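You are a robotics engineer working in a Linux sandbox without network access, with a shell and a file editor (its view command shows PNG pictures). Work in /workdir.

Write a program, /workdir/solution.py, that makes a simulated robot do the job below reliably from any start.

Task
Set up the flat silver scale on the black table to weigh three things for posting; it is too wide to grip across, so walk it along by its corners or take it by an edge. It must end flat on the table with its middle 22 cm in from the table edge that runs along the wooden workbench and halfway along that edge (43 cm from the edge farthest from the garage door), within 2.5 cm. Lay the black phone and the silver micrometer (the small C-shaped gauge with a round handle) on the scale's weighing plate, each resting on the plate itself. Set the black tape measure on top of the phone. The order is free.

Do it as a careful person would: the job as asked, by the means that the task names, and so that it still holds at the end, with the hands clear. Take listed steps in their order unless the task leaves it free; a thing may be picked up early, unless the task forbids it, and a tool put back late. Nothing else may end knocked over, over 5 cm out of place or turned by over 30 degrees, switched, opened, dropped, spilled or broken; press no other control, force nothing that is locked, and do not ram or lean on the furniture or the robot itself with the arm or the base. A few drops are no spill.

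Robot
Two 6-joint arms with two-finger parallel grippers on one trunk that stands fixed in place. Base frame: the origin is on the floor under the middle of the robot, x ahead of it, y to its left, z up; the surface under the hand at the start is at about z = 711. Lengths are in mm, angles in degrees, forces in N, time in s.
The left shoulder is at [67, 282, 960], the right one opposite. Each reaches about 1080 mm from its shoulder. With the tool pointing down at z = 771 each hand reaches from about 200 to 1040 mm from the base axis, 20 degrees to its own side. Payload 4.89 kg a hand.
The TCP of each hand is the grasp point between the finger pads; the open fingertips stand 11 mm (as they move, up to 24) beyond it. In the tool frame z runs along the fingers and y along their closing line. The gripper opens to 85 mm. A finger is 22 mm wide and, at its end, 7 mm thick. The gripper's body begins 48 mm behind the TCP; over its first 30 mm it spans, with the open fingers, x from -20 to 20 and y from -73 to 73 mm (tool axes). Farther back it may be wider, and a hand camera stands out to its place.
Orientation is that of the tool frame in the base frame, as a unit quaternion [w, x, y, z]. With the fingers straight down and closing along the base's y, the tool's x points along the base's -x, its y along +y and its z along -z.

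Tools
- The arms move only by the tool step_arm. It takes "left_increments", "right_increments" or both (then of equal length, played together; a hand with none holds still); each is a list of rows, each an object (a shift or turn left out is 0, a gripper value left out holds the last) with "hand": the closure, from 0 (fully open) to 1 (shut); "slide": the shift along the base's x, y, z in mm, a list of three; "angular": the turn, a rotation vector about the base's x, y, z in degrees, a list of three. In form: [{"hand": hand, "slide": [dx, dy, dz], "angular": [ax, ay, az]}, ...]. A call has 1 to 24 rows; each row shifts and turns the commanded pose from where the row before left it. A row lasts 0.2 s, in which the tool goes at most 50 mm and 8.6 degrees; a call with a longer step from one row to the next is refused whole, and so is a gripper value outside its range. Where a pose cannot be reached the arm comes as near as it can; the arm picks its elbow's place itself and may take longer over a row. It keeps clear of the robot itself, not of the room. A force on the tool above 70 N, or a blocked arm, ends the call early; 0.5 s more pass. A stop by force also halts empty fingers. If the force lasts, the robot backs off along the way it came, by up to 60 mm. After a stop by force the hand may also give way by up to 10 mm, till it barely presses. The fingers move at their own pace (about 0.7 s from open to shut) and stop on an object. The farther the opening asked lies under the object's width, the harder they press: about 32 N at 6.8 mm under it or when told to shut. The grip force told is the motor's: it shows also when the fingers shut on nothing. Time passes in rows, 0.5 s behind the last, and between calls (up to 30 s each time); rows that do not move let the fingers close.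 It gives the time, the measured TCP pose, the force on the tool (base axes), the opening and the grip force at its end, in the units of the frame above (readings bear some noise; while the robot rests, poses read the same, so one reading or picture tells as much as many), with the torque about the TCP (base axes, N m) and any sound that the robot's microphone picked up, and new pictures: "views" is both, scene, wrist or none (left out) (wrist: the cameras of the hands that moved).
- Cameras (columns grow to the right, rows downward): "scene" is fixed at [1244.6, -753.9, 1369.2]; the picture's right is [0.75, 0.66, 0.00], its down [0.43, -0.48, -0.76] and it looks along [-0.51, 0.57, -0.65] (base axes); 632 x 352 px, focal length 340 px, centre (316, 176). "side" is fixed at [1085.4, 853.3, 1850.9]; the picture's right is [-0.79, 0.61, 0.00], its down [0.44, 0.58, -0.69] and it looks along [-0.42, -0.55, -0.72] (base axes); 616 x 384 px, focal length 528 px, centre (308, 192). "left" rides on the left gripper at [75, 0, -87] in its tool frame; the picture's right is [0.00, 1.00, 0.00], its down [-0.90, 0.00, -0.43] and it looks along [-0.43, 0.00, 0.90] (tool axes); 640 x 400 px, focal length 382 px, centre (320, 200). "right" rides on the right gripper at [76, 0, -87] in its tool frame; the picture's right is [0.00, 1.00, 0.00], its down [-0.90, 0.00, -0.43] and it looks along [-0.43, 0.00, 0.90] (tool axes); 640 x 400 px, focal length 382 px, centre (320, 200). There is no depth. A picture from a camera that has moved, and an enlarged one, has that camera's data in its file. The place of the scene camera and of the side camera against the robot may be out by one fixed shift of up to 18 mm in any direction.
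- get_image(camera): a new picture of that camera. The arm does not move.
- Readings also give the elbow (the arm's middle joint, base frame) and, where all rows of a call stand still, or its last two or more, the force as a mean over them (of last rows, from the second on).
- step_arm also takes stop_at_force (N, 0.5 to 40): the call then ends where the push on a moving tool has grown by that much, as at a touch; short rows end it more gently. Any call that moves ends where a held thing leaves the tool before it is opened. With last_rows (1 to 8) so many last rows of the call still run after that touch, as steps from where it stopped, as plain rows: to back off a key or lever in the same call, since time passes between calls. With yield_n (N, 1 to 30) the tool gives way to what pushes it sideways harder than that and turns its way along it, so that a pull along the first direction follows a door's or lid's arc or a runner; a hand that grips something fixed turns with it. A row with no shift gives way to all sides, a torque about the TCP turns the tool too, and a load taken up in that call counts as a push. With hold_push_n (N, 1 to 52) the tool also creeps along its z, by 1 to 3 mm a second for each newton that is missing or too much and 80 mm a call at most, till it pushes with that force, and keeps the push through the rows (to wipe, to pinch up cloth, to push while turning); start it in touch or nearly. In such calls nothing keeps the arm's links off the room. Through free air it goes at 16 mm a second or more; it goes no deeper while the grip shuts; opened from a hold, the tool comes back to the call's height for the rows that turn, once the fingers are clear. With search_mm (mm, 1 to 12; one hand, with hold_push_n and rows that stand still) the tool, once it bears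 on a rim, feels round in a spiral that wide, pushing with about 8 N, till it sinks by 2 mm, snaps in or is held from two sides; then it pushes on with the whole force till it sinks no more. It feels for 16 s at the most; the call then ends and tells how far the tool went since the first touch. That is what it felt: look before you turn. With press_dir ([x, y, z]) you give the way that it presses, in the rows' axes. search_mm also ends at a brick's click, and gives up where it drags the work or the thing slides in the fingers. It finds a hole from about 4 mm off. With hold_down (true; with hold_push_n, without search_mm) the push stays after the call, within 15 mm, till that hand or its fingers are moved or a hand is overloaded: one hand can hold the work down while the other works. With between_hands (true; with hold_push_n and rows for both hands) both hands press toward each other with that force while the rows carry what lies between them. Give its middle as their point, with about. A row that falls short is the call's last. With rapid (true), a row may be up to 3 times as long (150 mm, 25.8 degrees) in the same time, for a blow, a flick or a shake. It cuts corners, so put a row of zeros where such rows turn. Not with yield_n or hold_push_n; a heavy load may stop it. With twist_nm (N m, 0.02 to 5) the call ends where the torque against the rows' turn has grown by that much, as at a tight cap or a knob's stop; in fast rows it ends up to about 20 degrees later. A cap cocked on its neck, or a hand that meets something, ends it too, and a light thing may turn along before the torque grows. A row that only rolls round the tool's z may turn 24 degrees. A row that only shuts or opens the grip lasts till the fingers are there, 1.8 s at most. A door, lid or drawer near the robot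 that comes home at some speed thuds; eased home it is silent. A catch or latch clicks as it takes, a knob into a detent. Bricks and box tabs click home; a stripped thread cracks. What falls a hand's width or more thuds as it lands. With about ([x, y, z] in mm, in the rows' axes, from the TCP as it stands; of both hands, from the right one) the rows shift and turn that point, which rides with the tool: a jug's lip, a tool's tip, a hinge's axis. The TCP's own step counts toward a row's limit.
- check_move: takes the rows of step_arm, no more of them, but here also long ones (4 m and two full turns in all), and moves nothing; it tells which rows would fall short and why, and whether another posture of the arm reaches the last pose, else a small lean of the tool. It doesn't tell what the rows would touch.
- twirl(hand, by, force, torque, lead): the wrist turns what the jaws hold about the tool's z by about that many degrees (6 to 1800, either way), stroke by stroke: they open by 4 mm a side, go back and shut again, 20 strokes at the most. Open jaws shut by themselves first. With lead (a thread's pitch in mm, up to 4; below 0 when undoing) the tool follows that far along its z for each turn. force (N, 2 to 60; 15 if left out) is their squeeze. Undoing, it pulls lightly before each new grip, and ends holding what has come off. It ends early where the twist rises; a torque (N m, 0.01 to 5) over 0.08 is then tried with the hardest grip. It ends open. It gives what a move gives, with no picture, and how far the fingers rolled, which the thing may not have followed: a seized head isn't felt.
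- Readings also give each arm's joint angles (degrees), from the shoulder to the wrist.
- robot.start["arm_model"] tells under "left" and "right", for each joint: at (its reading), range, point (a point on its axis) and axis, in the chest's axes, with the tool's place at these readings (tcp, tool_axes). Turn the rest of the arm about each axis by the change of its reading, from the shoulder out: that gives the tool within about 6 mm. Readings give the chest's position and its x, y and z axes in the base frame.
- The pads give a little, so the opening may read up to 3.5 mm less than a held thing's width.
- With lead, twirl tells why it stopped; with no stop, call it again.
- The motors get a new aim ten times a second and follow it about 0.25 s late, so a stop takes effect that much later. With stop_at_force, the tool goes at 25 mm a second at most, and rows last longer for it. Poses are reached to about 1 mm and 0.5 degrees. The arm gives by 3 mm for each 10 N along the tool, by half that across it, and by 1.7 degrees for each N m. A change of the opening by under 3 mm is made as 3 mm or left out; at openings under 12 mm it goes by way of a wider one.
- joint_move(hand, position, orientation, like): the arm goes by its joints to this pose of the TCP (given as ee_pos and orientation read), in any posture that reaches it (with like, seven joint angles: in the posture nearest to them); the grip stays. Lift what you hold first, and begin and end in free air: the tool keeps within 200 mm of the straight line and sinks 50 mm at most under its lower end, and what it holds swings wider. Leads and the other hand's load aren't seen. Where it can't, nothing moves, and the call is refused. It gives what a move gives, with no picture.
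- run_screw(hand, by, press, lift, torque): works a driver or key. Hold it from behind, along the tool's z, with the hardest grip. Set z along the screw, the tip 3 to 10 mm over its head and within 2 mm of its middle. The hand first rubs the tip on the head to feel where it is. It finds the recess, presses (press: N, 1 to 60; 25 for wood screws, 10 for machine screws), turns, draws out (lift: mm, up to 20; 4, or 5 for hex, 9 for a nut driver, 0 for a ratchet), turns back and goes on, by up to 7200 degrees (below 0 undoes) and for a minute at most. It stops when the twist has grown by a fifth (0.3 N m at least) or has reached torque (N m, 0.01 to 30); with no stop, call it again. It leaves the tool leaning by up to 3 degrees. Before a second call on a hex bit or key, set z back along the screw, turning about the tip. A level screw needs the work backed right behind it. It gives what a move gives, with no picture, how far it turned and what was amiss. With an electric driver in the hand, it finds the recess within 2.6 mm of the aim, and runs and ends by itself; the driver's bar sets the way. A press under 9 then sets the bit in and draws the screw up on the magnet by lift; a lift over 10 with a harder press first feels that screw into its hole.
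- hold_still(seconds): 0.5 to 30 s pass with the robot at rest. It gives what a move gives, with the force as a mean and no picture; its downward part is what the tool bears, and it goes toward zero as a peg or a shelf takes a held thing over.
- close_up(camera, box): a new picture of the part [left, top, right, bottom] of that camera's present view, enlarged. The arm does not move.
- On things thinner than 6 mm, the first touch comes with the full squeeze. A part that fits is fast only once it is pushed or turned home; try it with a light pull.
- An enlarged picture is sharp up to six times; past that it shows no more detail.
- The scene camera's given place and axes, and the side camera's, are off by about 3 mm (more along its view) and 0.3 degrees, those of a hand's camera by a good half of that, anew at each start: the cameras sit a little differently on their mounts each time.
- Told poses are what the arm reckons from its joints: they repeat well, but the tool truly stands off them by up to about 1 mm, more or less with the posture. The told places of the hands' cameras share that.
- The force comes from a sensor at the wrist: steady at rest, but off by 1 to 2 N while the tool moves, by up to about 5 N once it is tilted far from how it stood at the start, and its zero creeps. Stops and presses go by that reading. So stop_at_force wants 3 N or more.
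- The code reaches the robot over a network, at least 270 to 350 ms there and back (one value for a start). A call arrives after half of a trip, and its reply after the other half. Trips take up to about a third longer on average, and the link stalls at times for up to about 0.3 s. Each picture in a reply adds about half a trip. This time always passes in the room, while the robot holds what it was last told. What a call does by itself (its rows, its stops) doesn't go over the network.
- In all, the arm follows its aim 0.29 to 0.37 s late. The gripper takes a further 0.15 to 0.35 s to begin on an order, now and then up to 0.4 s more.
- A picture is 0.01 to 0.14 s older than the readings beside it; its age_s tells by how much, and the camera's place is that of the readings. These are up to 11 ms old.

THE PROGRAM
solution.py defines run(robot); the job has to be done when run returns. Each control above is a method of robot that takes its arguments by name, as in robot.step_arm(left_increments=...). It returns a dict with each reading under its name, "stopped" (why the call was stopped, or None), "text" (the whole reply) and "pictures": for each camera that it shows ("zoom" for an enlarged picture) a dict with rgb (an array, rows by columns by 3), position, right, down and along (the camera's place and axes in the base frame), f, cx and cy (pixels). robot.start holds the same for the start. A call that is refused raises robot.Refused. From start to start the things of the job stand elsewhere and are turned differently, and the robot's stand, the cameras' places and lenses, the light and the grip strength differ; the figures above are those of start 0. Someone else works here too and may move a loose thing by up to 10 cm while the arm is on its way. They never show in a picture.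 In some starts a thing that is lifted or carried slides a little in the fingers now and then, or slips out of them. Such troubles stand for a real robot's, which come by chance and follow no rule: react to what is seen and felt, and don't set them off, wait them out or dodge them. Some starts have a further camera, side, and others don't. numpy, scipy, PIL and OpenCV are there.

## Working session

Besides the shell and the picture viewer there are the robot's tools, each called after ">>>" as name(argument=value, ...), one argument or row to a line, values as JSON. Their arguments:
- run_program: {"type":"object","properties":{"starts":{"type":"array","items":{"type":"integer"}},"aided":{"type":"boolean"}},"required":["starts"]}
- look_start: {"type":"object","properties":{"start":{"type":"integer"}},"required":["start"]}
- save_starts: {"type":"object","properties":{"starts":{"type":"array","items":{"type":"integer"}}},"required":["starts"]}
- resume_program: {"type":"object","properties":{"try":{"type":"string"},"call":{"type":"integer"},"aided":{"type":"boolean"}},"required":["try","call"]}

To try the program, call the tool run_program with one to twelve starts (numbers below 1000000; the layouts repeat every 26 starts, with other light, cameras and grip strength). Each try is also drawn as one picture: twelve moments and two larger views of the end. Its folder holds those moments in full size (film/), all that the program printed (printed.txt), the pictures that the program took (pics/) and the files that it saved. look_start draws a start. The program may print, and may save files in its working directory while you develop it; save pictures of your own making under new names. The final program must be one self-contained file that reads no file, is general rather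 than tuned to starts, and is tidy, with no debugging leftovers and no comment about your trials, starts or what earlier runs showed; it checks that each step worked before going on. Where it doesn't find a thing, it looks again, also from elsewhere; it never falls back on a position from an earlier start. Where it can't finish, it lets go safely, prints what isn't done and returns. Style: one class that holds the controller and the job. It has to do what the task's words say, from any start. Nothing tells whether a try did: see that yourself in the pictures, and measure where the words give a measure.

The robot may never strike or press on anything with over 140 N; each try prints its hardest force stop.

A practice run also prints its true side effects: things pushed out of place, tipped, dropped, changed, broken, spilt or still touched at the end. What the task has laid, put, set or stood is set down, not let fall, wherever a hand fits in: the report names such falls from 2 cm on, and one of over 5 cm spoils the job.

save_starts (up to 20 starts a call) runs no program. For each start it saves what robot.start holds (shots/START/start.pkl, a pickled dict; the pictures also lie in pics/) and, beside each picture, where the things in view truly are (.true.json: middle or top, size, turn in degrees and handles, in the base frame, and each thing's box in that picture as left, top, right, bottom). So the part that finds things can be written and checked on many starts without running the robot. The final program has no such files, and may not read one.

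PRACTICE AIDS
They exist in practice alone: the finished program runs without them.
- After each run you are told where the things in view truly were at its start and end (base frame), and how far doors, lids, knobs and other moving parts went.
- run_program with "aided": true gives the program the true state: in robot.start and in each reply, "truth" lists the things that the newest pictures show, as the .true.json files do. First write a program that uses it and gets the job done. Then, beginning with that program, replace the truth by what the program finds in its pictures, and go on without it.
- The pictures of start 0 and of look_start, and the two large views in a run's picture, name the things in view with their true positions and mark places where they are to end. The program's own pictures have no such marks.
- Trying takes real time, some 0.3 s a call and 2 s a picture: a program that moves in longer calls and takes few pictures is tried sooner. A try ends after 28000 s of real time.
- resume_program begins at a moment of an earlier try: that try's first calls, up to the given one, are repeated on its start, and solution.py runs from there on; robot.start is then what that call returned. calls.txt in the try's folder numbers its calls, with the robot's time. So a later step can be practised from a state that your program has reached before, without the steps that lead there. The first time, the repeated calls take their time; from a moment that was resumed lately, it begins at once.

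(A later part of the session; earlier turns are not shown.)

```bash
cd /workdir && cat mk.sh && wc -l src/* dev/log.py && cat src/f_job.py
```

```text
#!/bin/bash
cd /workdir; cat src/*.py > solution.py; for f in "$@"; do cat dev/$f.py >> solution.py; done; python3 -c "import runpy; runpy.run_path('solution.py')"
   16 src/a_head.py
   80 src/b_geom.py
  112 src/c_shapes.py
  138 src/d_vision.py
  537 src/f_job.py
   86 dev/log.py
  969 total


# ------------------------------------------------------------------ the job

TRAVEL_HEIGHT = 130
PARKED = {"left": np.array([420.0, 520, 350, 0, 0, 0]), "right": np.array([420.0, -420, 350, 0, 0, 0])}
OTHER = {"left": "right", "right": "left"}
WRIST_SENSE = {"left": 1, "right": -1}
SURVEYS = [[(380, 220), (660, 220), (960, 200), (800, -60), (560, -80)],
           [(420, 320), (700, 320), (1050, 300), (1000, 60), (700, 60), (400, 60), (450, -180), (750, -180)]]
TABLE_OUTLINE = oblong(430, 430, 80)
GOAL = (0, 430 - 220)  # from the middle of the table
ON_PLATE = {"phone": [(-18, -33, 0), (-18, -33, 180)], "micrometer": [(-33, 43, 180), (-3, 45, 0)]}
RIM_LEAN = 35
RIM_OPENING = 30
MOST_STEPS = 30


class Weighing:
    def __init__(self, robot):
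        self.robot = robot
        self.readings = robot.start
        self.overview = []
        self.table = None
        self.places = {}
        self.unseen = set(THINGS)
        self.handled = "scale"
        self.tried_holds = []
        self.missed_grips = 0
        self.vain_searches = 0

    # -------------------------------------------------------------- controller

    def pose(self, hand):
        """The measured pose, its yaw counted on through whole turns of the wrist."""
        w, x, y, z = self.readings[hand + "_orientation"]
        axes = Rotation.from_quat([x, y, z, w]).as_matrix()
        lean = np.degrees(np.arccos(min(1, -axes[2, 2]))) * heading(bearing(axes[:, 2]))
        pose = np.r_[np.subtract(self.readings[hand + "_ee_pos"], (0, 0, TABLE_Z)), 0, lean]
        joints = self.readings[hand + "_joint angles"]
        pose[3] = wrap(-bearing(tool_axes(pose).T @ axes[:, 0]), WRIST_SENSE[hand] * (joints[6] - joints[0]))
        return pose

    def opening(self, hand):
        return self.readings[hand + "_grip_width"]

    def rows(self, hand, path, pace, swing=8.3):
        """Rows of at most pace mm and swing degrees that lead through the poses of a path."""
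        pose, rows = self.pose(hand), []
        for goal in path:
            change = goal - pose
            count = int(max(norm(change[:3]) / pace, (abs(change[3]) + norm(change[4:])) / swing)) + 1
            for _ in range(count):
                turn = Rotation.from_matrix(tool_axes(pose + change / count) @ tool_axes(pose).T)
                rows.append({"slide": (change[:3] / count).tolist(), "angular": turn.as_rotvec(degrees=True).tolist()})
                pose = pose + change / count
        return rows

    def play(self, hand, rows, **options):
        """Send rows; gives the reason if they were stopped."""
        for k in range(0, len(rows), 24):
            self.readings = self.robot.step_arm(**{hand + "_increments": rows[k:k + 24]}, **options)
            if self.readings["stopped"]:
                break
        return self.readings["stopped"]

    def move(self, hand, *path, pace=45):
        """Straight moves that have to arrive."""
        stopped = self.play(hand, self.rows(hand, path, pace))
        miss = self.pose(hand) - path[-1]
        if stopped or norm(miss[:3]) > 6 or norm(miss[3:]) > 4:
            raise RuntimeError(stopped or f"the {hand} hand fell short")

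    def feel(self, hand, pose, pace=1, force=5):
        """A slow move that ends at a touch; tells whether there was one."""
        return bool(self.play(hand, self.rows(hand, [pose], pace), stop_at_force=force))

    def shift(self, hand, way=(0, 0), up=0, pace=10, **options):
        self.play(hand, self.rows(hand, [shifted(self.pose(hand), way, up)], pace), **options)

    def set_opening(self, hand, width):
        self.play(hand, [{"hand": float(np.clip(1 - width / OPEN, 0, 1))}, {}])

    def route(self, hand, pose):
        """The way to a pose over everything that lies on the table."""
        return [at_height(p, max(p[2], TRAVEL_HEIGHT)) for p in (self.pose(hand), pose)] + [pose]

    def park(self, hand):
        if norm(self.pose(hand) - PARKED[hand]) > 10:
            self.move(hand, *self.route(hand, PARKED[hand]))

    def reaches(self, hand, first, *further):
        """Whether a hand can go through these poses once the other is parked."""
        self.park(OTHER[hand])
        rows = self.rows(hand, self.route(hand, first) + list(further), 200, 70)
        try:
            return "every row is in reach" in self.robot.check_move(**{hand + "_increments": rows})["text"]
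        except self.robot.Refused:
            return False

    def travel(self, hand, pose, opening):
        self.park(OTHER[hand])
        *over, last = self.route(hand, pose)
        if norm(self.pose(hand)[:2] - pose[:2]) < 15 and norm(self.pose(hand)[3:] - pose[3:]) < 10:
            over = []
        self.move(hand, *over, last)
        if abs(self.opening(hand) - opening) > 3:
            self.set_opening(hand, opening)

    @staticmethod
    def hands_for(spot):
        return ("left", "right") if spot[1] > 100 else ("right", "left")

    def take_on(self, pose, *ways):
        """A hand, and this pose or its half turn, from which it reaches all these shifts; None if there is none."""
        for hand in self.hands_for(pose + np.r_[ways[-1], 0, 0, 0, 0]):
            for yaw in sorted(wrap(pose[3] + np.array([0, 180])), key=abs):
                start = shifted(pose, turn=yaw - pose[3])
                path = [shifted(start, way) for way in ways]
                if self.reaches(hand, *path, at_height(path[-1], TRAVEL_HEIGHT)):
                    return hand, start
        return None

    # -------------------------------------------------------------- looking

    def picture(self, hand):
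        self.play(hand, [{}])
        picture = dict(self.robot.get_image(camera=hand)["pictures"][hand], slopes={})
        pose = self.pose(hand)
        picture["position"] = np.subtract(picture["position"], (0, 0, TABLE_Z))
        picture["clear"] = clear_pixels(picture, pose[:3], tool_axes(pose), self.opening(hand))
        picture["smooth"] = brightness(picture, 1.6)
        return picture

    def view(self, spot, distance=330):
        """A picture of a spot on the table from as nearly straight above as an arm reaches."""
        for hand in self.hands_for(spot):
            for lean in (-25, -12, 0, 12, 25):
                pose = np.array([spot[0], spot[1], 0.0, 0, lean, 0])
                pose[:3] -= tool_axes(pose) @ (distance * np.array([-0.43, 0, 0.9]) + [75, 0, -87])
                if self.reaches(hand, pose, shifted(pose, (20, 0))):
                    self.travel(hand, pose, OPEN)
                    return self.picture(hand)
        raise RuntimeError("no camera can be brought over the table there")

    def supports(self, name):
        """What a thing may rest on, the highest first."""
        below = {"scale": [], "phone": ["scale"]}.get(name, ["phone", "scale"])
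        return [other for other in below if other in self.places]

    def level(self, name, spot):
        """The height of what would bear a thing at a spot."""
        under = (other for other in self.supports(name) if depth_in(footprint(other, self.places[other]), spot) > 0)
        return next((top(other, self.places[other]) for other in under), 0)

    def settled(self, name, place):
        return np.r_[place[:3], self.level(name, to_base(place, THINGS[name]["middle"]))]

    def candidates(self, name, picture, middle, span):
        """Where a thing may lie within span of middle, as (match, place)."""
        searches = [(middle, span, 0)]
        searches += [(self.places[other], 130, top(other, self.places[other])) for other in self.supports(name)
                     if np.abs(self.places[other][:2] - middle[:2]).max() < span + 100]
        found = []
        for centre, reach, height in searches:
            edges = THINGS[name]["edges"](height > 0)
            yaws = np.arange(0, 180 if name == "phone" else 360, 6 if name == "tape" else 3)
            for guess in guesses([picture], edges, centre, reach, height, yaws, 2.0, 4):
                for flip in (0, 180) if name == "scale" else (0,):
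                    place, match = fit([picture], edges, guess + [0, 0, flip, 0])
                    borne = any(self.level(name, corner) == height for corner in footprint(name, place))
                    if borne and depth_in(to_base(self.table, TABLE_OUTLINE), place) > 0:
                        found.append((match, self.settled(name, place)))
        return found

    def find(self, name, picture, near, expected_within=9):
        """Search a picture for a thing and note its place; less of a match will do where it was expected."""
        match, place = max(self.candidates(name, picture, near, 130), default=(0, near),
                           key=lambda f: f[0] + 0.01 * heading(f[1][2] - near[2])[0])
        if match < THINGS[name]["match"] * (0.7 if norm(place[:2] - near[:2]) < expected_within else 1):
            self.unseen.add(name)
            return False
        self.places[name] = by_keys(picture, place) if name == "phone" else place
        self.unseen.discard(name)
        return True

    def find_table(self):
        edges = table_edges()
        starts = guesses(self.overview, edges, np.mean(SURVEYS[0], 0), 400, 0, np.arange(-15, 16), 5.0, 2)
        table, match = max((fit(self.overview, edges, start) for start in starts), key=lambda f: f[1])
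        if match > 0.35:
            self.table = table

    def survey(self):
        """Search the table for what is unseen and check each find from close by, from more places if need be."""
        self.overview = []
        for spots in SURVEYS:
            pictures = [self.view(spot, 420) for spot in spots]
            self.overview += pictures
            if self.table is None:
                self.find_table()
            for name in [name for name in THINGS if name in self.unseen and self.table is not None]:
                found = [f for picture, spot in zip(pictures, spots) for f in self.candidates(name, picture, spot, 320)]
                for _, place in sorted(found, key=lambda f: -f[0])[:3]:
                    if self.find(name, self.view(place), place, 0):
                        break
            if not self.unseen:
                return
        for name in self.unseen & set(self.places):  # a thing that leans on another matches less well
            self.find(name, self.view(self.places[name]), self.places[name], 130)

    def look(self, name):
        """Look at a thing again from above, and at all that should lie close to it."""
        if name in self.places:
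            spot = self.places[name][:2]
            picture = self.view(spot)
            for other in THINGS:
                if other in self.places and norm(self.places[other][:2] - spot) < 120:
                    self.find(other, picture, self.places[other])
        if self.unseen:
            self.survey()
        if len(self.places) < len(THINGS) or name in self.unseen:
            self.vain_searches += 1
            raise RuntimeError("not found: " + ", ".join(sorted(self.unseen)))

    def aim(self, name, hand, pose):
        """Find a thing exactly from a pose above it; seen from two sides, the camera's own error cancels."""
        turn = next((t for t in (180, -180, 140, -140) if self.reaches(hand, pose, shifted(pose, turn=1.03 * t))), 0)
        before, seen = self.places[name], []
        for side in (shifted(pose, turn=turn), pose):
            self.travel(hand, side, OPEN)
            found = self.find(name, self.picture(hand), before)
            change = self.places[name] - before
            if not found or norm(change[:2]) > 12 or abs(wrap(2 * change[2])) > 16:
                raise RuntimeError(f"the {name} is not where it was")
            seen.append(self.places[name])
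        change = seen[0] - seen[1]
        self.places[name] = seen[1] + np.r_[change[:2], wrap(2 * change[2]) / 2, 0] / 2
        return self.places[name]

    def confirm(self, name, hand):
        """Make sure with a last picture that a thing still lies where the fingers expect it."""
        before = self.places[name]
        place, match = fit([self.picture(hand)], THINGS[name]["edges"](before[3] > 0), before)
        if match < 0.13 or norm(place[:2] - before[:2]) > 11:
            raise RuntimeError(f"the {name} is not where it was")

    # -------------------------------------------------------------- the scale

    def goal(self):
        return to_base(self.table, GOAL)

    def drags(self, way):
        """Holds on the rim by which the scale slides straight along a way, as (pose, areas swept), the best first."""
        place, options = self.places["scale"], []
        for point, outward in RIM_HOLDS:
            hold = np.r_[to_base(place, point), place[2] + outward]
            ahead, aside = turned(hold[:2] - place[:2], -bearing(way))
            low = swept(to_base(hold, oblong(28, 15, x=28)), way)
            high = swept(to_base(hold, oblong(60, 30, x=60)), way)
            body = swept(footprint("scale", place), way)
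            lanes = {name: [body, high if name == "tape" else low] for name in LOOSE}
            pose = np.r_[hold[:2] + 4 * heading(hold[2]), 32, hold[2] + 90, -RIM_LEAN * heading(hold[2])]
            cost = abs(aside) + (30 + norm(way)) * (ahead < 0) + 20 * len(self.in_lanes(lanes))
            cost += 40 * sum(norm(pose[:2] - tried) < 20 for tried in self.tried_holds)
            options.append((cost, pose, lanes))
        return [option[1:] for option in sorted(options, key=lambda o: o[0])]

    def in_lanes(self, lanes):
        return [name for name in reversed(LOOSE)
                if min(gap(lane, footprint(name, self.places[name])) for lane in lanes[name]) < 8]

    def move_scale(self):
        way = self.goal() - self.places["scale"][:2]
        for pose, lanes in self.drags(way)[:20]:
            out = -15 * pose[4:] / RIM_LEAN
            plan = self.take_on(pose, 1.5 * out, (0, 0), way, way + 1.5 * out)
            if plan is None:
                continue
            for name in self.in_lanes(lanes):
                return self.transfer(name, self.free_places(name, lanes[name]))
            return self.drag(*plan, out)
        raise RuntimeError("no hand reaches the rim of the scale")

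    def drag(self, hand, pose, out):
        """Put one fingertip under the plate's rim and the other over it, pinch it and pull the scale along."""
        self.handled = "scale"
        self.tried_holds.append(pose[:2].copy())
        before = self.places["scale"]
        above = np.r_[pose[:2] + 2 * out, 170, pose[3], 0, 0]
        if self.reaches(hand, above):
            pose[:2] = to_base(self.aim("scale", hand, above), turned(pose[:2] - before[:2], -before[2]))
        self.travel(hand, shifted(pose, out, 60), RIM_OPENING)
        if self.feel(hand, shifted(pose, out, 4), pace=4):
            raise RuntimeError("something lies where the finger has to go")
        self.confirm("scale", hand)
        if not self.feel(hand, shifted(pose, out, -7)):
            raise RuntimeError("the table was not felt")
        pose = at_height(pose, self.pose(hand)[2] + 2.4)
        try:
            self.move(hand, shifted(pose, out), pose, pace=3)
            self.set_opening(hand, 0)
            if self.opening(hand) < 7:
                raise RuntimeError("the fingers did not shut on the rim")
            self.shift(hand, self.goal() - self.places["scale"][:2])
        finally:
            self.places["scale"][:2] += self.pose(hand)[:2] - pose[:2]
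            self.set_opening(hand, RIM_OPENING)
            self.shift(hand, 1.4 * out, 1, pace=6)

    # -------------------------------------------------------------- making room

    def clearances(self, name, place):
        """For each thing that stands higher than a thing's underside at a place: the gaps to it and to its fingers."""
        gaps = {}
        for other, there in self.places.items():
            rise, outline = top(other, there) - place[3], footprint(other, there)
            if other != name and rise > 1:
                gaps[other] = gap(footprint(name, place), outline), gap(finger_room(name, place, rise), outline)
        return gaps

    def in_the_way(self, name, place, margin=2):
        """The things that leave no room to grip a thing at a place, the highest first."""
        near = [other for other, gaps in self.clearances(name, place).items() if min(gaps) < margin]
        return sorted(near, key=lambda other: -top(other, self.places[other]))

    def bareness_cost(self, area):
        on_table = min(depth_in(to_base(self.table, TABLE_OUTLINE), corner) for corner in area) > 0
        return 2000 * clutter(self.overview, area) if on_table else np.inf

    def free_places(self, name, lanes):
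        """Bare spots of the table near a thing, clear of the lanes and of the other things."""
        place, options = self.places[name], []
        taken = lanes + [footprint(other, self.places[other]) for other in THINGS]
        room = hull([corner + 20 * heading(a) for corner in THINGS[name]["outline"] for a in range(0, 360, 45)])
        for distance, angle, turn in product(range(60, 301, 30), range(0, 360, 15), (0, 45, -45, 90)):
            target = np.r_[place[:2] + distance * heading(angle), place[2] + turn, 0]
            area = to_base(target, room)
            if all(gap(area, lane) > 10 for lane in taken):
                options.append((distance + abs(turn) + self.bareness_cost(area), target))
        return [target for _, target in sorted(options, key=lambda o: o[0])[:4]]

    def push_off(self, name, other):
        """Push a thing off another that it may lean on, with the shut fingertips just over that one."""
        place, outline = self.places[name], THINGS[name]["outline"]
        angle, overlap = parting(footprint(name, place), footprint(other, self.places[other]))
        points = edge(np.r_[outline, outline[:1]], 0, 0, 3)[:, :2]
        along, across = turned(to_base(place, points), -angle).T
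        rear = along < along.min() + max(overlap, 0) / 2 + 6
        on_keys = (name == "phone") & (points[:, 1] < -30) & (np.abs(points[:, 0] + 4) < 52)
        contact = np.argmin(np.abs(across - across[rear].mean()) + 200 * ~rear + 400 * on_keys)
        spot = turned([along.min() - 14, across[contact]], angle)
        way = (max(overlap, 0) + 20) * heading(angle)
        hand = self.touch_down(np.r_[spot, top(other, self.places[other]) + fingertip(0), angle + 90, 0, 0], way)
        self.shift(hand, up=2.5)
        self.shift(hand, way, pace=4, stop_at_force=15)
        self.shift(hand, up=40)

    def draw(self, name):
        """Lay the shut fingertips on a thing and draw it to where there is room to grip it."""
        place, options = self.places[name], []
        least = {other: min(gaps[0], 3) - 1 for other, gaps in self.clearances(name, place).items()}
        for angle in range(0, 360, 15):
            for distance in range(20, 91, 10):
                there = place + np.r_[distance * heading(angle), 0, 0]
                if any(gaps[0] < least[other] for other, gaps in self.clearances(name, there).items()):
                    break
                if self.settled(name, there)[3] == place[3] and not self.in_the_way(name, there, 12):
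                    cost = 0 if place[3] else self.bareness_cost(finger_room(name, there, 20))
                    options.append((distance + cost, (distance + 4) * heading(angle)))
        if not options:
            raise RuntimeError(f"there is no room to grip the {name}")
        _, way = min(options, key=lambda o: o[0])
        pose = grip_pose(name, place, 0)
        pose[:3] = *to_base(place, THINGS[name]["middle"]), top(name, place) + fingertip(0) - 6
        hand = self.touch_down(pose, way)
        self.play(hand, [{}] * 3 + self.rows(hand, [shifted(self.pose(hand), way)], 4), hold_push_n=8)
        self.shift(hand, up=40)

    def touch_down(self, pose, way):
        """Bring shut fingers down on what lies at a pose; gives their hand, one that can go a way from there."""
        plan = self.take_on(pose, (0, 0), way)
        if plan is None:
            raise RuntimeError("no hand reaches there")
        hand, pose = plan
        self.travel(hand, shifted(pose, up=45), 0)
        self.feel(hand, shifted(pose, up=-2), pace=2, force=4)
        return hand

    def make_room(self, name, targets):
        """Do one thing about whatever hinders a thing's transfer; tells whether anything did."""
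        place = self.places[name]
        near = self.in_the_way(name, place)
        above = [other for other in near if name in self.supports(other) and self.places[other][3] == top(name, place)]
        touching = [other for other in near if self.clearances(name, place)[other][0] < 4]
        blocking = min((self.in_the_way(name, target) for target in targets), key=len)
        if above or blocking:
            other = (above or blocking)[0]
            self.transfer(other, self.free_places(other, [footprint(name, target) for target in targets]))
        elif touching:
            self.push_off(name, touching[0])
            self.look(name)
            stayed = norm(self.places[name][:2] - place[:2]) < 5
            came_off = gap(footprint(name, self.places[name]), footprint(touching[0], self.places[touching[0]])) > -3
            if (stayed or came_off) and self.in_the_way(name, self.places[name]):
                self.draw(name)
        elif near or self.missed_grips >= 2:
            self.missed_grips = 0
            self.draw(name)
        else:
            return False
        return True

    # -------------------------------------------------------------- the loose things

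    def targets(self, name):
        """The places where a thing is to end."""
        if name == "tape":
            phone, yaw = self.places["phone"], self.places["tape"][2]
            return [np.r_[phone[:2], yaw + turn, top("phone", phone)] for turn in (0, 90, -90)]
        scale = self.places["scale"]
        places = [np.r_[to_base(scale, (x, y)), scale[2] + yaw, top("scale", scale)] for x, y, yaw in ON_PLATE[name]]
        if name == "micrometer":  # with its bow trailing it cannot roll over if it falls on the plate's rim
            return [max(places, key=lambda p: (self.places[name] - p)[:2] @ heading(p[2] + 90))]
        return places

    def plan_transfer(self, name, targets):
        """The hand, the yaw to grip with, the target and the turn on the way that suit the arms best."""
        place, options = self.places[name], []
        for (rank, target), near in product(enumerate(targets), (-180, 0, 180)):
            start = grip_pose(name, place, near)
            turn = wrap(target[2] - place[2])
            camera = start[:2] - 100 * heading(start[3])
            cost = abs(turn) + abs(start[3]) / 2 + norm(camera - self.goal()) + 10 * rank
            if not self.in_the_way(name, target):
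                options.append((cost, start, grip_pose(name, target, start[3] + turn), target, turn))
        for hand, (_, start, end, target, turn) in product(self.hands_for(place), sorted(options, key=lambda o: o[0])):
            path = [shifted(pose, up=up, turn=spare) for pose in (start, end)
                    for up, spare in [(60, 6), (-6, -6), (60, 0)]]
            if self.reaches(hand, *path):
                return hand, start[3], target, turn
        raise RuntimeError(f"no hand reaches both the {name} and its place")

    def holds(self, name, hand):
        return abs(self.opening(hand) - THINGS[name]["width"]) < 5

    def grip(self, name, hand, yaw):
        """Shut the fingers on a thing; gives their pose."""
        self.missed_grips += 1
        place = self.places[name]
        place = self.aim(name, hand, at_height(grip_pose(name, place, yaw), top(name, place) + 42))
        pose = grip_pose(name, place, yaw)
        self.travel(hand, at_height(pose, top(name, place) + 28), wide_opening(name))
        if self.feel(hand, pose, pace=3, force=6):
            raise RuntimeError(f"a finger touched something on the way down to the {name}")
        self.confirm(name, hand)
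        self.set_opening(hand, THINGS[name]["width"] - 10)
        return pose

    def carry(self, name, hand, start, target, turn):
        """Carry a held thing, just high enough to clear all on its way, and lower it till it is borne."""
        place, end = self.places[name], grip_pose(name, target, start[3] + turn)
        if not self.holds(name, hand):
            raise RuntimeError(f"the fingers did not shut on the {name}")
        self.missed_grips = 0
        lane = swept(np.array(arc(*start[:2], 45 if name == "tape" else 115, 0, 360)), end[:2] - start[:2])
        height = 11 + max(top(other, there) for other, there in self.places.items()
                          if other == "scale" or other != name and gap(lane, footprint(other, there)) < 0)
        self.move(hand, shifted(start, up=height - place[3]), pace=10)
        self.move(hand, shifted(start, up=height - place[3], turn=turn), shifted(end, up=height - target[3]), pace=20)
        if not self.holds(name, hand):
            raise RuntimeError(f"the {name} slipped out")
        if not (self.feel(hand, shifted(end, up=3), pace=3) or self.feel(hand, shifted(end, up=-6))):
            raise RuntimeError(f"nothing bears the {name} at its place")

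    def transfer(self, name, targets):
        self.handled = name
        if not targets:
            raise RuntimeError(f"there is no free place for the {name}")
        if self.make_room(name, targets):
            return
        hand, yaw, target, turn = self.plan_transfer(name, targets)
        start = self.grip(name, hand, yaw)
        try:
            self.carry(name, hand, start, target, turn)
        except (RuntimeError, self.robot.Refused):
            if self.holds(name, hand):
                self.feel(hand, at_height(self.pose(hand), start[2] - self.places[name][3] - 3), pace=2)
            raise
        finally:
            self.set_opening(hand, wide_opening(name))
            self.shift(hand, up=40)
            self.places[name][:2] += self.pose(hand)[:2] - start[:2]

    # -------------------------------------------------------------- the whole job

    def is_done(self, name):
        if self.unseen & {name, "scale"} or len(self.places) < len(THINGS):
            return False
        place, scale, phone = (self.places[n] for n in (name, "scale", "phone"))
        if name == "scale":
            loaded = any(self.places[other][3] > 0 for other in LOOSE)
            return norm(place[:2] - self.goal()) < (17 if loaded else 11)
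        if name == "tape":
            return place[3] == top("phone", phone) and depth_in(footprint("phone", phone), place) > 25
        within = min(depth_in(to_base(scale, WEIGHING_AREA), corner) for corner in footprint(name, place)) > 0
        apart = name == "phone" or gap(footprint(name, place), footprint("phone", phone)) > 2
        return place[3] == top("scale", scale) and within and apart

    def open_steps(self):
        return [name for name in THINGS if not self.is_done(name)]

    def work_on(self, name):
        if name == "scale":
            self.move_scale()
        else:
            self.transfer(name, self.targets(name))

    def run(self):
        """Look at what was handled last, then go on with the first open step, until there is none."""
        for step in reversed(range(MOST_STEPS)):
            try:
                self.look(self.handled)
                if not self.open_steps() or step == 0:
                    break
                self.work_on(self.open_steps()[0])
            except (RuntimeError, self.robot.Refused) as trouble:
                print("Setback:", trouble)
                if self.vain_searches == 3:
                    break
        for hand in PARKED:
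            self.play(hand, self.rows(hand, self.route(hand, PARKED[hand]), 45))
        print("Not done: " + ", ".join(self.open_steps()) if self.open_steps() else "Done.")


def run(robot):
    Weighing(robot).run()
```

```bash
cd /workdir && cat src/a_head.py src/b_geom.py src/c_shapes.py
```

```text
"""Set up the parts scale and load it with the phone, the micrometer and the tape measure.

Lengths are in mm, angles in degrees, forces in N. Heights count from the table top.
A thing's place is [x, y, yaw, height of what it rests on].
A hand's pose is [x, y, height, yaw, lean along x, lean along y].
"""
from itertools import product

import cv2
import numpy as np
from numpy.linalg import norm
from scipy import fft
from scipy.spatial.transform import Rotation

TABLE_Z = 711.0
OPEN = 85.0


# ------------------------------------------------------------------ geometry

def heading(angle):
    return np.array([np.cos(np.radians(angle)), np.sin(np.radians(angle))])


def bearing(vector):
    return np.degrees(np.arctan2(vector[1], vector[0]))


def wrap(angle, middle=0.0):
    return (angle - middle + 180) % 360 - 180 + middle


def turned(points, angle):
    c, s = heading(angle)
    return np.asarray(points, float) @ np.array([[c, s], [-s, c]])


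def to_base(place, points):
    return turned(points, place[2]) + place[:2]


def arc(x, y, radius, first, last):
    angles = np.linspace(first, last, int(abs(last - first)) // 15 + 1)
    return [(x, y) + radius * heading(a) for a in angles]


def oblong(half_x, half_y, radius=0.0, x=0.0, y=0.0):
    """Closed anticlockwise outline of a rectangle with rounded corners."""
    points = []
    for k, (sx, sy) in enumerate([(1, 1), (-1, 1), (-1, -1), (1, -1)]):
        points += arc(x + sx * (half_x - radius), y + sy * (half_y - radius), radius, 90 * k, 90 * k + 90)
    return np.array(points + points[:1])


def hull(points):
    return cv2.convexHull(np.array(points, np.float32))[:, 0]


def swept(polygon, way):
    return hull(np.r_[polygon, polygon + way])


def depth_in(polygon, point):
    """How far inside a convex polygon a point lies, below 0 outside."""
    return cv2.pointPolygonTest(hull(polygon), (float(point[0]), float(point[1])), True)


def gap(one, other):
    """Distance between two convex polygons, below 0 where they overlap."""
    return -depth_in((hull(one)[:, None] - hull(other)).reshape(-1, 2), (0, 0))


def parting(one, other):
    """The bearing in which one polygon comes free of another soonest, and how far it has to go."""
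    angles = np.arange(0, 360, 5)
    distances = (other @ heading(angles)).max(0) - (one @ heading(angles)).min(0)
    return angles[distances.argmin()], distances.min()


def tool_axes(pose):
    """Fingers down, the camera looking along the yaw, then tipped so that the fingers point along the lean."""
    tip = Rotation.from_rotvec([pose[5], -pose[4], 0], degrees=True)
    return (tip * Rotation.from_euler("z", pose[3], degrees=True)).as_matrix() @ np.diag([-1.0, 1, -1])


def shifted(pose, way=(0, 0), up=0.0, turn=0.0):
    return pose + [way[0], way[1], up, turn, 0, 0]


def at_height(pose, height):
    return shifted(pose, up=height - pose[2])


def fingertip(opening):
    """How far the fingertips stand beyond the TCP; they swing on links 57 mm long."""
    return np.sqrt(57.0 ** 2 - (opening / 2 - 5) ** 2) - 32.9


# ------------------------------------------------------------------ the things, each in its own frame

def edge(points, height, side, spacing, weight=1.0):
    """Samples along a line as rows of x, y, height, tangent x, tangent y, side, weight.

    side is 1 where the line's left is the lighter, -1 where it is the darker, 0 where either may be.
    """
    points = np.array(points, float)
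    run = np.r_[0, np.cumsum(norm(np.diff(points, axis=0), axis=1))]
    stops = np.linspace(0, run[-1], max(1, round(run[-1] / spacing)) + 1)
    ends = np.stack([np.interp(stops, run, points[:, k]) for k in (0, 1)], 1)
    tangent = np.diff(ends, axis=0)
    tangent /= norm(tangent, axis=1, keepdims=True)
    ones = np.ones((len(tangent), 1))
    return np.hstack([(ends[1:] + ends[:-1]) / 2, height * ones, tangent, side * ones, weight * ones])


def table_edges():
    """x points away from the garage door, y toward the workbench, whose edge stands for the dark gap before it."""
    rim = (arc(-350, 350, 80, 90, 180) + arc(-350, -350, 80, 180, 270)
           + arc(350, -350, 80, 270, 360) + arc(350, 350, 80, 0, 60))
    return np.vstack([edge(rim, 0, -1, 8), edge([(-280, 440), (430, 440)], 0, 1, 8)])


def scale_edges(on_plate):
    """x points toward the display and the tare key."""
    return np.vstack([edge(oblong(109.6, 84.6, 20), 16.5, 0, 4),
                      edge(oblong(12, 30, x=86.5), 18, 0, 4, 0.7),
                      edge(arc(86, 55, 9, 0, 360), 20, -1, 3)])


def phone_edges(on_plate):
    """On the table the screen stands out against its frame, on the plate the whole body against the plate."""
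    if on_plate:
        return edge(oblong(78.3, 37.9, 13), 7, -1, 3)
    return np.vstack([edge(oblong(75, 34.7, 10), 10.5, -1, 3), edge(oblong(78.3, 37.9, 13), 9.5, 0, 3, 0.6)])


def micrometer_edges(on_plate):
    """x runs from the handle to the anvil, y from the spindle to the bow with its black label."""
    side = 0 if on_plate else 1
    frame = [(-9.8, -23), (1.3, -23), (1.5, -4.6), (6.7, 4), (18.3, 8), (30.7, 4), (35.5, -5.6), (36.2, -22),
             (48.8, -22), (49.5, -2.6), (41.3, 16), (19.7, 23.7), (-1.2, 17), (-9.8, -1.6), (-9.8, -10)]
    label = [(3.3, 14), (6, 8.3), (19.7, 11), (35, 7), (38.8, 13), (19.7, 21.2), (3.3, 14)]
    lines = [edge(frame, 11.5, side, 2.5), edge(label, 11.5, -1, 2.5, 2 if on_plate else 0.5),
             edge([(-80.5, -12), (-80.5, -22)], 10, side, 2.5)]
    for x0, x1, radius, height in [(3, 28, 3, 7), (-25, -11, 6.7, 8), (-66, -30, 8.7, 9), (-80, -70, 6.3, 10)]:
        lines += [edge([(x0, -17 - radius), (x1, -17 - radius)], height, side, 2.5),
                  edge([(x1, -17 + radius), (x0, -17 + radius)], height, side, 2.5)]
    return np.vstack(lines)


def tape_edges(on_plate):
    """The belt clip lies along x; the lock and the hook are on the flat -y side."""
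    case = arc(1, -1, 26.7, 0, 180) + arc(-21.5, -23, 4, 180, 270) + arc(24.5, -23, 4, 270, 360) + [(27.7, -1)]
    clip = [(-20, -9.2), (22.8, -8.4), (22.8, 7), (-20, 7.6), (-20, -9.2)]
    slot = [(-8, -3.8), (12.5, -2.6), (12.5, 1), (-8, 2)]
    return np.vstack([edge(case, 26, 0, 2.5), edge(clip, 32, 1, 2), edge(slot, 32, -1, 2, 0.7),
                      edge(arc(-1, -1, 21.3, 30, 150), 28.5, 0, 2.5, 0.6),
                      edge(arc(-1, -1, 21.3, 210, 330), 28.5, 0, 2.5, 0.6),
                      edge([(30.4, -32), (30.4, -20)], 20, 0, 2), edge([(18, -29.3), (28, -29.3)], 20, 0, 2)])


# edges: what a camera sees of it; match: how well they must fit; outline and top: the room that it takes;
# middle: its centre of mass; grip: the point between the fingers; closing: their line; width: what they shut on;
# tips: their height on it.
THINGS = {
    "scale": dict(edges=scale_edges, match=0.47, outline=oblong(110, 85, 20), top=18, middle=(0, 0)),
    "phone": dict(edges=phone_edges, match=0.43, outline=oblong(78.5, 39, 13, y=-1), top=11, middle=(0, 0),
                  grip=(-2.1, 0), closing=90, width=76, tips=1.5),
    "micrometer": dict(edges=micrometer_edges, match=0.39, top=18, middle=(-4, -12),
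                       outline=[(-81, -24), (-66, -26), (49, -23), (50, -2), (42, 16), (20, 24), (-2, 17), (-81, -10)],
                       grip=(19.8, 4.5), closing=0, width=59, tips=2.3),
    "tape": dict(edges=tape_edges, match=0.37, outline=oblong(28, 29, 4, 2, -3), top=33, middle=(0, 0),
                 grip=(1, -3), closing=0, width=55, tips=6),
}
LOOSE = ("phone", "micrometer", "tape")
PHONE_KEYS = [(-39.5, -16.3), (12, 31)]  # spans along x, on the -y side; the grip lies between them
WEIGHING_AREA = oblong(92, 85, 10, x=-18)

# Points of the plate's rim, with their outward direction, that are clear of the display and the tare key.
RIM_HOLDS = ([((-110, y), 180) for y in range(-60, 61, 6)]
             + [((x, side * 85), side * 90) for x in range(-84, 43, 6) for side in (-1, 1)]
             + [((110, y), 0) for y in range(-60, 19, 6)])


def footprint(name, place):
    return to_base(place, THINGS[name]["outline"])


def top(name, place):
    return place[3] + THINGS[name]["top"]


def wide_opening(name):
    return min(OPEN, THINGS[name]["width"] + 12)


def finger_room(name, place, height):
    """The room that the open fingers take around a thing, at a height over what it rests on."""
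    thing = THINGS[name]
    reach = wide_opening(name) / 2 + 8 + max(height - thing["tips"], 0) / 3
    return to_base(place, turned(oblong(reach, 12), thing["closing"]) + thing["grip"])


def grip_pose(name, place, yaw):
    """The pose that grips a thing lying at place, turned whichever way is nearer to yaw."""
    thing = THINGS[name]
    return np.r_[to_base(place, thing["grip"]), place[3] + thing["tips"] + fingertip(thing["width"]),
                 yaw + wrap(2 * (place[2] + thing["closing"] + 90 - yaw)) / 2, 0, 0]
```

```bash
cd /workdir && cat src/d_vision.py; cat dev/log.py; cat ev.sh
```

```text
# ------------------------------------------------------------------ vision

def project(picture, points):
    """Pixel coordinates (column, row) of points given by x, y and height."""
    rays = points - picture["position"]
    depth = np.maximum(rays @ picture["along"], 1.0)
    return np.stack([picture["cx"] - 0.5 + picture["f"] * (rays @ picture["right"]) / depth,
                     picture["cy"] - 0.5 + picture["f"] * (rays @ picture["down"]) / depth], -1).astype(np.float32)


def sample(image, pixels):
    return cv2.remap(image, pixels, None, cv2.INTER_LINEAR, borderValue=0)


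def clear_pixels(picture, tcp, axes, opening):
    """1 where a hand's picture shows the room, 0 where it shows the hand's own fingers."""
    clear = np.ones(picture["rgb"].shape[:2], np.float32)
    inner, tip = opening / 2 - 2, fingertip(opening)
    sections = [(13, inner + 12, tip + 2), (14, inner + 19, tip - 20), (17, inner + 24, tip - 34), (21, inner + 50, -42)]
    for side in (-1, 1):
        for pair in zip(sections, sections[1:]):
            corners = [(sx * x, side * y, z) for x, outer, z in pair for sx in (-1, 1) for y in (inner, outer)]
            pixels = project(picture, tcp + np.array(corners) @ axes.T)
            cv2.fillConvexPoly(clear, cv2.convexHull(pixels.astype(np.int32)), 0)
    return clear


def brightness(picture, blur):
    return np.log(cv2.GaussianBlur(picture["rgb"].astype(np.float32).mean(2), (0, 0), blur) + 8)


def slopes(image, clear, faint):
    """Gradient as a complex image, scaled so that every clear edge has a height of about 1."""
    gx, gy = (cv2.Sobel(image, cv2.CV_32F, k, 1 - k, scale=0.125) * clear for k in (1, 0))
    return (gx + 1j * gy) / np.sqrt(3 * cv2.GaussianBlur(gx * gx + gy * gy, (0, 0), 2.5) + faint ** 2)


def guesses(pictures, edges, middle, span, rests, yaws, cell, count):
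    """The likeliest places of a shape within span of middle, from the pictures laid flat side by side."""
    extent = norm(edges[:, :2], axis=1).max()
    n = fft.next_fast_len(int(2 * (span + extent) / cell))
    steps = (np.arange(n) - n // 2) * cell
    level = rests + np.median(edges[:, 2])
    grid = np.dstack(np.meshgrid(middle[0] + steps, middle[1] + steps) + (np.full((n, n), level),))
    field, views = np.zeros((n, n), np.complex64), np.zeros((n, n), np.float32)
    for picture in pictures:
        pixels = project(picture, grid)
        pixel_size = (picture["position"][2] - level) / picture["f"]
        clear = cv2.erode((sample(picture["clear"], pixels) > 0.99).astype(np.float32), np.ones((3, 3)))
        field += slopes(sample(brightness(picture, 0.6 * cell / pixel_size), pixels), clear, 0.05)
        views += clear
    field /= np.maximum(views, 1)
    spectra = fft.fft2(np.stack([field, field ** 2 / (np.abs(field) + 1e-6)]))
    sided = edges[:, 5] != 0
    best, best_yaw = np.full((n, n), -1.0), np.zeros((n, n))
    for yaw in yaws:
        column, row = np.round(turned(edges[:, :2], yaw) / cell).astype(int).T
        normal = turned(edges[:, 3:5], yaw + 90) @ [1, 1j]
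        pattern = np.zeros((2, n, n), np.complex64)
        np.add.at(pattern, (1 - sided, row, column), np.where(sided, normal * edges[:, 5], normal ** 2) * edges[:, 6])
        match = fft.ifft2((spectra * fft.fft2(pattern).conj()).sum(0)).real
        best_yaw[match > best] = yaw
        best = np.maximum(best, match)
    best[np.maximum.outer(np.abs(steps), np.abs(steps)) > span] = -1
    places = []
    for _ in range(count):
        row, column = np.unravel_index(best.argmax(), best.shape)
        places.append(np.array([*grid[row, column, :2], best_yaw[row, column], rests]))
        cv2.circle(best, (int(column), int(row)), 5, -1, -1)
    return places


def agreement(pictures, edges, places, blur):
    """For each place: how well the shape's edges match the pictures, from 0 to about 1."""
    c, s = heading(places[:, 2:3])
    x, y, z, tx, ty, side, weight = edges.T
    points = np.stack([places[:, :1] + c * x - s * y, places[:, 1:2] + s * x + c * y, places[:, 3:] + z], -1)
    tangents = np.stack([c * tx - s * ty, s * tx + c * ty, 0 * c * tx], -1)
    total = views = 0
    for picture in pictures:
        if blur not in picture["slopes"]:
            field = slopes(brightness(picture, blur), picture["clear"], 0.04 / blur ** 0.5)
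            picture["slopes"][blur] = np.dstack([field.real, field.imag, picture["clear"]])
        pixels = project(picture, points)
        run = (project(picture, points + tangents) - pixels) @ np.complex64([1, 1j])
        seen = sample(picture["slopes"][blur], pixels)
        across = (seen[..., 0] + 1j * seen[..., 1]) * 1j * run.conj() / (np.abs(run) + 1e-6)
        total = total + np.where(side != 0, side * across.real, (across ** 2).real / (np.abs(across) + 1e-6))
        views = views + seen[..., 2]
    return (total / np.maximum(views, 1)) @ weight / weight.sum()


def fit(pictures, edges, place):
    """Move a place uphill to where the shape matches best; gives the place and its match.

    The height may give a little meanwhile, as the cameras' own heights are not exact.
    """
    lever = np.sqrt((edges[:, :2] ** 2).sum(1).mean())
    moves = np.stack(np.meshgrid(*[(0, -1, 1)] * 4), -1).reshape(-1, 4) * [1, 1, np.degrees(1 / lever), 2]
    pixel_size = min(norm(p["position"] - place[[0, 1, 3]]) / p["f"] for p in pictures)
    grain, rests = round(max(0.9, 0.7 / pixel_size), 1), place[3]
    for blur, stride in [(3.3, 2.2), (1.8, 1.1), (1, 0.55), (1, 0.17)]:
        for _ in range(12):
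            trials = place + moves * stride * grain * pixel_size
            trials = trials[np.abs(trials[:, 3] - rests) < 6]
            match = agreement(pictures, edges, trials, blur * grain)
            place = trials[match.argmax()]
            if match.argmax() == 0:
                break
    return np.r_[place[:3], rests], match.max()


def by_keys(picture, place):
    """The phone's place, turned end for end and shifted along its length as its side keys show."""
    image, options = brightness(picture, 0.9), []
    x, y = np.meshgrid(np.arange(-55, 47, 0.5), np.arange(-40.5, -37.5, 0.5))
    keys = sum((first < x[0]) & (x[0] < last) for first, last in PHONE_KEYS)
    for flip, shift in product((0, 180), np.arange(-3.5, 3.6, 0.25)):
        trial = place + np.r_[shift * heading(place[2]), flip, 0]
        points = np.dstack([to_base(trial, np.dstack([x, y])), np.full(x.shape, place[3] + 7.5)])
        options.append((np.abs(sample(image, project(picture, points)) @ (keys - keys.mean())).max(), trial))
    return max(options, key=lambda o: o[0])[1]


def clutter(pictures, polygon):
    """How much stands out from the bare table in a polygon; what no picture shows counts as clutter."""
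    (x0, y0), (x1, y1) = polygon.min(0), polygon.max(0)
    grid = np.dstack(np.meshgrid(np.arange(x0, x1, 3), np.arange(y0, y1, 3), [0]))
    inside = cv2.fillConvexPoly(np.zeros(grid.shape[:2]), np.int32((hull(polygon) - (x0, y0)) / 3), 1) > 0
    total = views = 0
    for picture in pictures:
        pixels, window = project(picture, grid), np.ones((3, 3))
        clear = cv2.erode(sample(picture["clear"], pixels), window) > 0.99
        total = total + cv2.morphologyEx(sample(picture["smooth"], pixels), cv2.MORPH_GRADIENT, window) * clear
        views = views + clear
    return np.percentile(np.where(views > 0, total / np.maximum(views, 1), 1)[inside], 98)


# ---- development logging
import pickle, sys, time, traceback
CRUTCH=False
NAMES={'scale':'parts scale','phone':'mobile phone','micrometer':'micrometer','tape':'tape measure','table':'black card table'}
def true_place(T,n):
    t=T.get(NAMES[n])
    if not t: return np.full(4,np.nan)
    c=t.get('centre',t.get('top'))
    p=np.array([c[0],c[1],t['yaw']-(90 if n in('scale','table') else 0),0.])
    if n=='phone': p[:2]=to_base(p,[0,1.1])
    if n!='table': p[3]=round(t['foot_top_z'][0]-711+(2 if n=='micrometer' else 0))
    return p
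def fm(v): return '('+' '.join(f'{x:.0f}' for x in v)+')'
def f1(v): return '('+' '.join(f'{x:.1f}' for x in v)+')'
class Spy:
    def __init__(s,r): s._r=r; s.start=r.start; s.Refused=r.Refused; s.T={}; s.n=0; s.last={}; s.r=r.start; s.track=[]; s.see(r.start,'start')
    def see(s,r,k):
        for t in r.get('truth',[]) or []: s.T[t['name']]=t
        if 'left_ee_pos' not in r: return
        s.r=r; who=[f.name for f in traceback.extract_stack()[-7:-2]]
        s.track.append((s.n,who,{k:v for k,v in r.items() if k not in('pictures','truth','arm_model','text')},{n:s.T.get(NAMES[n]) for n in THINGS}))
        if r.get('stopped') and 'force on the tool changed' not in r['stopped']: print(f'  [{s.n}] STOP',r['stopped'][:90])
        if r.get('sound'): print(f'  [{s.n}] SOUND',r['sound'])
        for n in THINGS:
            p=true_place(s.T,n)
            if np.isnan(p[0]): continue
            q=s.last.setdefault(n,p)
            if norm((p-q)[[0,1,3]])>4 or abs(wrap(p[2]-q[2]))>4:
                d=min(norm(np.array(r[h+'_ee_pos'])-[q[0],q[1],711+q[3]]) for h in PARKED)
                print(f'  [{s.n}] MOVED {n} {fm(q)}->{fm(p)} tilt {s.T[NAMES[n]].get("tilt")} hand {d:.0f} w {r["left_grip_width"]:.0f}/{r["right_grip_width"]:.0f} in',who[-4:-1]); s.last[n]=p
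    def __getattr__(s,k):
        def f(**kw):
            r=getattr(s._r,k)(**kw); s.n+=1; s.see(r,k); return r
        return f
class Logged(Weighing):
    shots=[]
    def picture(s,hand):
        p=super().picture(hand)
        s.shots.append(dict(tag=sys._getframe(1).f_code.co_name+'<'+sys._getframe(2).f_code.co_name,cam=hand,call=s.robot.n,pic={k:v for k,v in p.items() if k not in('slopes','clear','smooth')},pose=s.pose(hand),w=s.opening(hand),truth={k:v for k,v in s.robot.T.items() if k in NAMES.values()},places={k:v.copy() for k,v in s.places.items()}))
        p['no']=len(s.shots)-1
        return p
    def candidates(s,*a):
        s.cand=sorted(super().candidates(*a),key=lambda f:-f[0]); return s.cand
    def find(s,name,picture,near,*a):
        ok=super().find(name,picture,near,*a)
        tp=true_place(s.robot.T,name); pl=s.places[name] if ok else s.cand[0][1] if s.cand else tp*np.nan
        e=pl-tp; e[2]=wrap(e[2]); bad=not ok or norm(e[:2])>8 or abs(wrap(2*e[2]))>16
        print(f'  [{s.robot.n}] #{picture["no"]}',sys._getframe(1).f_code.co_name,name,'ok' if ok else 'MISS',f'{s.cand[0][0]:.2f}' if s.cand else '-',fm(pl),'err',f1(e),'BAD' if bad and not np.isnan(tp[0]) else '',f'tilt {tl}' if (tl:=s.robot.T.get(NAMES[name],{}).get('tilt',0))>4 else '')
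        return ok
    def aim(s,name,hand,pose):
        pl=super().aim(name,hand,pose); tp=true_place(s.robot.T,name); print('   aimed',name,'err',f1(np.r_[turned((pl-tp)[:2],-tp[2]),wrap(pl[2]-tp[2])])); return pl
    def confirm(s,name,hand):
        try: super().confirm(name,hand)
        except RuntimeError:
            d=norm((true_place(s.robot.T,name)-s.places[name])[:2]); print(f'  #{len(s.shots)-1} confirm fails, truly off by {d:.0f}')
            raise
    def transfer(s,name,targets):
        print(f'[{s.robot.n}] transfer',name,fm(s.places[name]),'->',fm(targets[0]) if targets else None); return super().transfer(name,targets)
    def plan_transfer(s,*a):
        r=super().plan_transfer(*a); print('   plan',r[0],round(r[1]),'turn',round(r[3])); return r
    def drag(s,hand,pose,out):
        print(f'[{s.robot.n}] drag',hand,fm(pose),'way',fm(s.goal()-s.places['scale'][:2])); return super().drag(hand,pose,out)
    def survey(s):
        print(f'[{s.robot.n}] survey'); return super().survey()
    def set_opening(s,hand,w):
        o=s.opening(hand); f=s.readings[hand+'_ft_force']; super().set_opening(hand,w)
        if w<80 and (o<20 or w<o-11 and o<86 and w!=RIM_OPENING and abs(s.opening(hand)-w)>2): print(f'   fingers {o:.1f}->{s.opening(hand):.1f}',f1(f),f1(s.readings[hand+'_ft_force']))
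    def state(s,n):
        t=s.robot.T.get(NAMES[n])
        if not t: return ''
        tp=true_place(s.robot.T,n); return f'{n} {fm(tp)} tilt {t.get("tilt")} gap {gap(footprint(n,tp),footprint("scale",true_place(s.robot.T,"scale"))):.0f}'
    def push_off(s,n,o):
        print(f'[{s.robot.n}] PUSH',s.state(n),'off',o); super().push_off(n,o)
    def draw(s,n):
        print(f'[{s.robot.n}] DRAW',s.state(n)); super().draw(n)
def run(robot):
    import contextlib
    j=Logged(Spy(robot)); t0=time.time()
    with open('log.txt','w',buffering=1) as f, contextlib.redirect_stdout(f):
        try: j.run()
        except Exception: traceback.print_exc(file=f); raise
        finally:
            if j.table is not None: print('table err',f1(j.table-true_place(j.robot.T,'table')),'real',round(time.time()-t0),'cpu',round(time.process_time()))
            pickle.dump(j.shots,open('shots.pkl','wb')); pickle.dump(j.robot.track,open('track.pkl','wb'))
#!/bin/bash
# digest of the logs of a batch
for d in /workdir/runs/$1_*; do echo "== $(basename $d)"; python3 - $d/log.txt <<'PY'
import sys,re
for l in open(sys.argv[1]):
    l=l.rstrip()
    if 'MOVED' in l:
        m=re.search(r'MOVED (\w+) .* hand (\d+)',l)
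        if m.group(1)=='scale' and "'drag'" not in l: print(l[:130])
        continue
    if re.search(r' ok ',l) and 'BAD' not in l: continue
    if l.startswith('   plan') or l.startswith('   aimed') or l.startswith('   fingers') or l.endswith('survey') and l.startswith('[0]'): continue
    if re.match(r'\[\d+\] transfer',l): print(l.split()[2][:5]+(' aside' if l.endswith(' 0)') else ''),end='; '); continue
    if 'STOP' in l and 'left the tool' in l: continue
    l=re.sub(r'Setback: stopped in (row \d+).*left the tool.*',r'SLIP \1',l)
    print(l[:130])
PY
done
```

```bash
cd /workdir && sed -i 's/if match < 0.13 or norm(place\[:2\] - before\[:2\]) > 11:/if match < 0.42 * THINGS[name]["match"] or norm(place[:2] - before[:2]) > 11:/' src/f_job.py && grep -n "0.42" src/f_job.py && ./mk.sh log && wc -l solution.py
```

```text
245:        if match < 0.42 * THINGS[name]["match"] or norm(place[:2] - before[:2]) > 11:
969 solution.py
```

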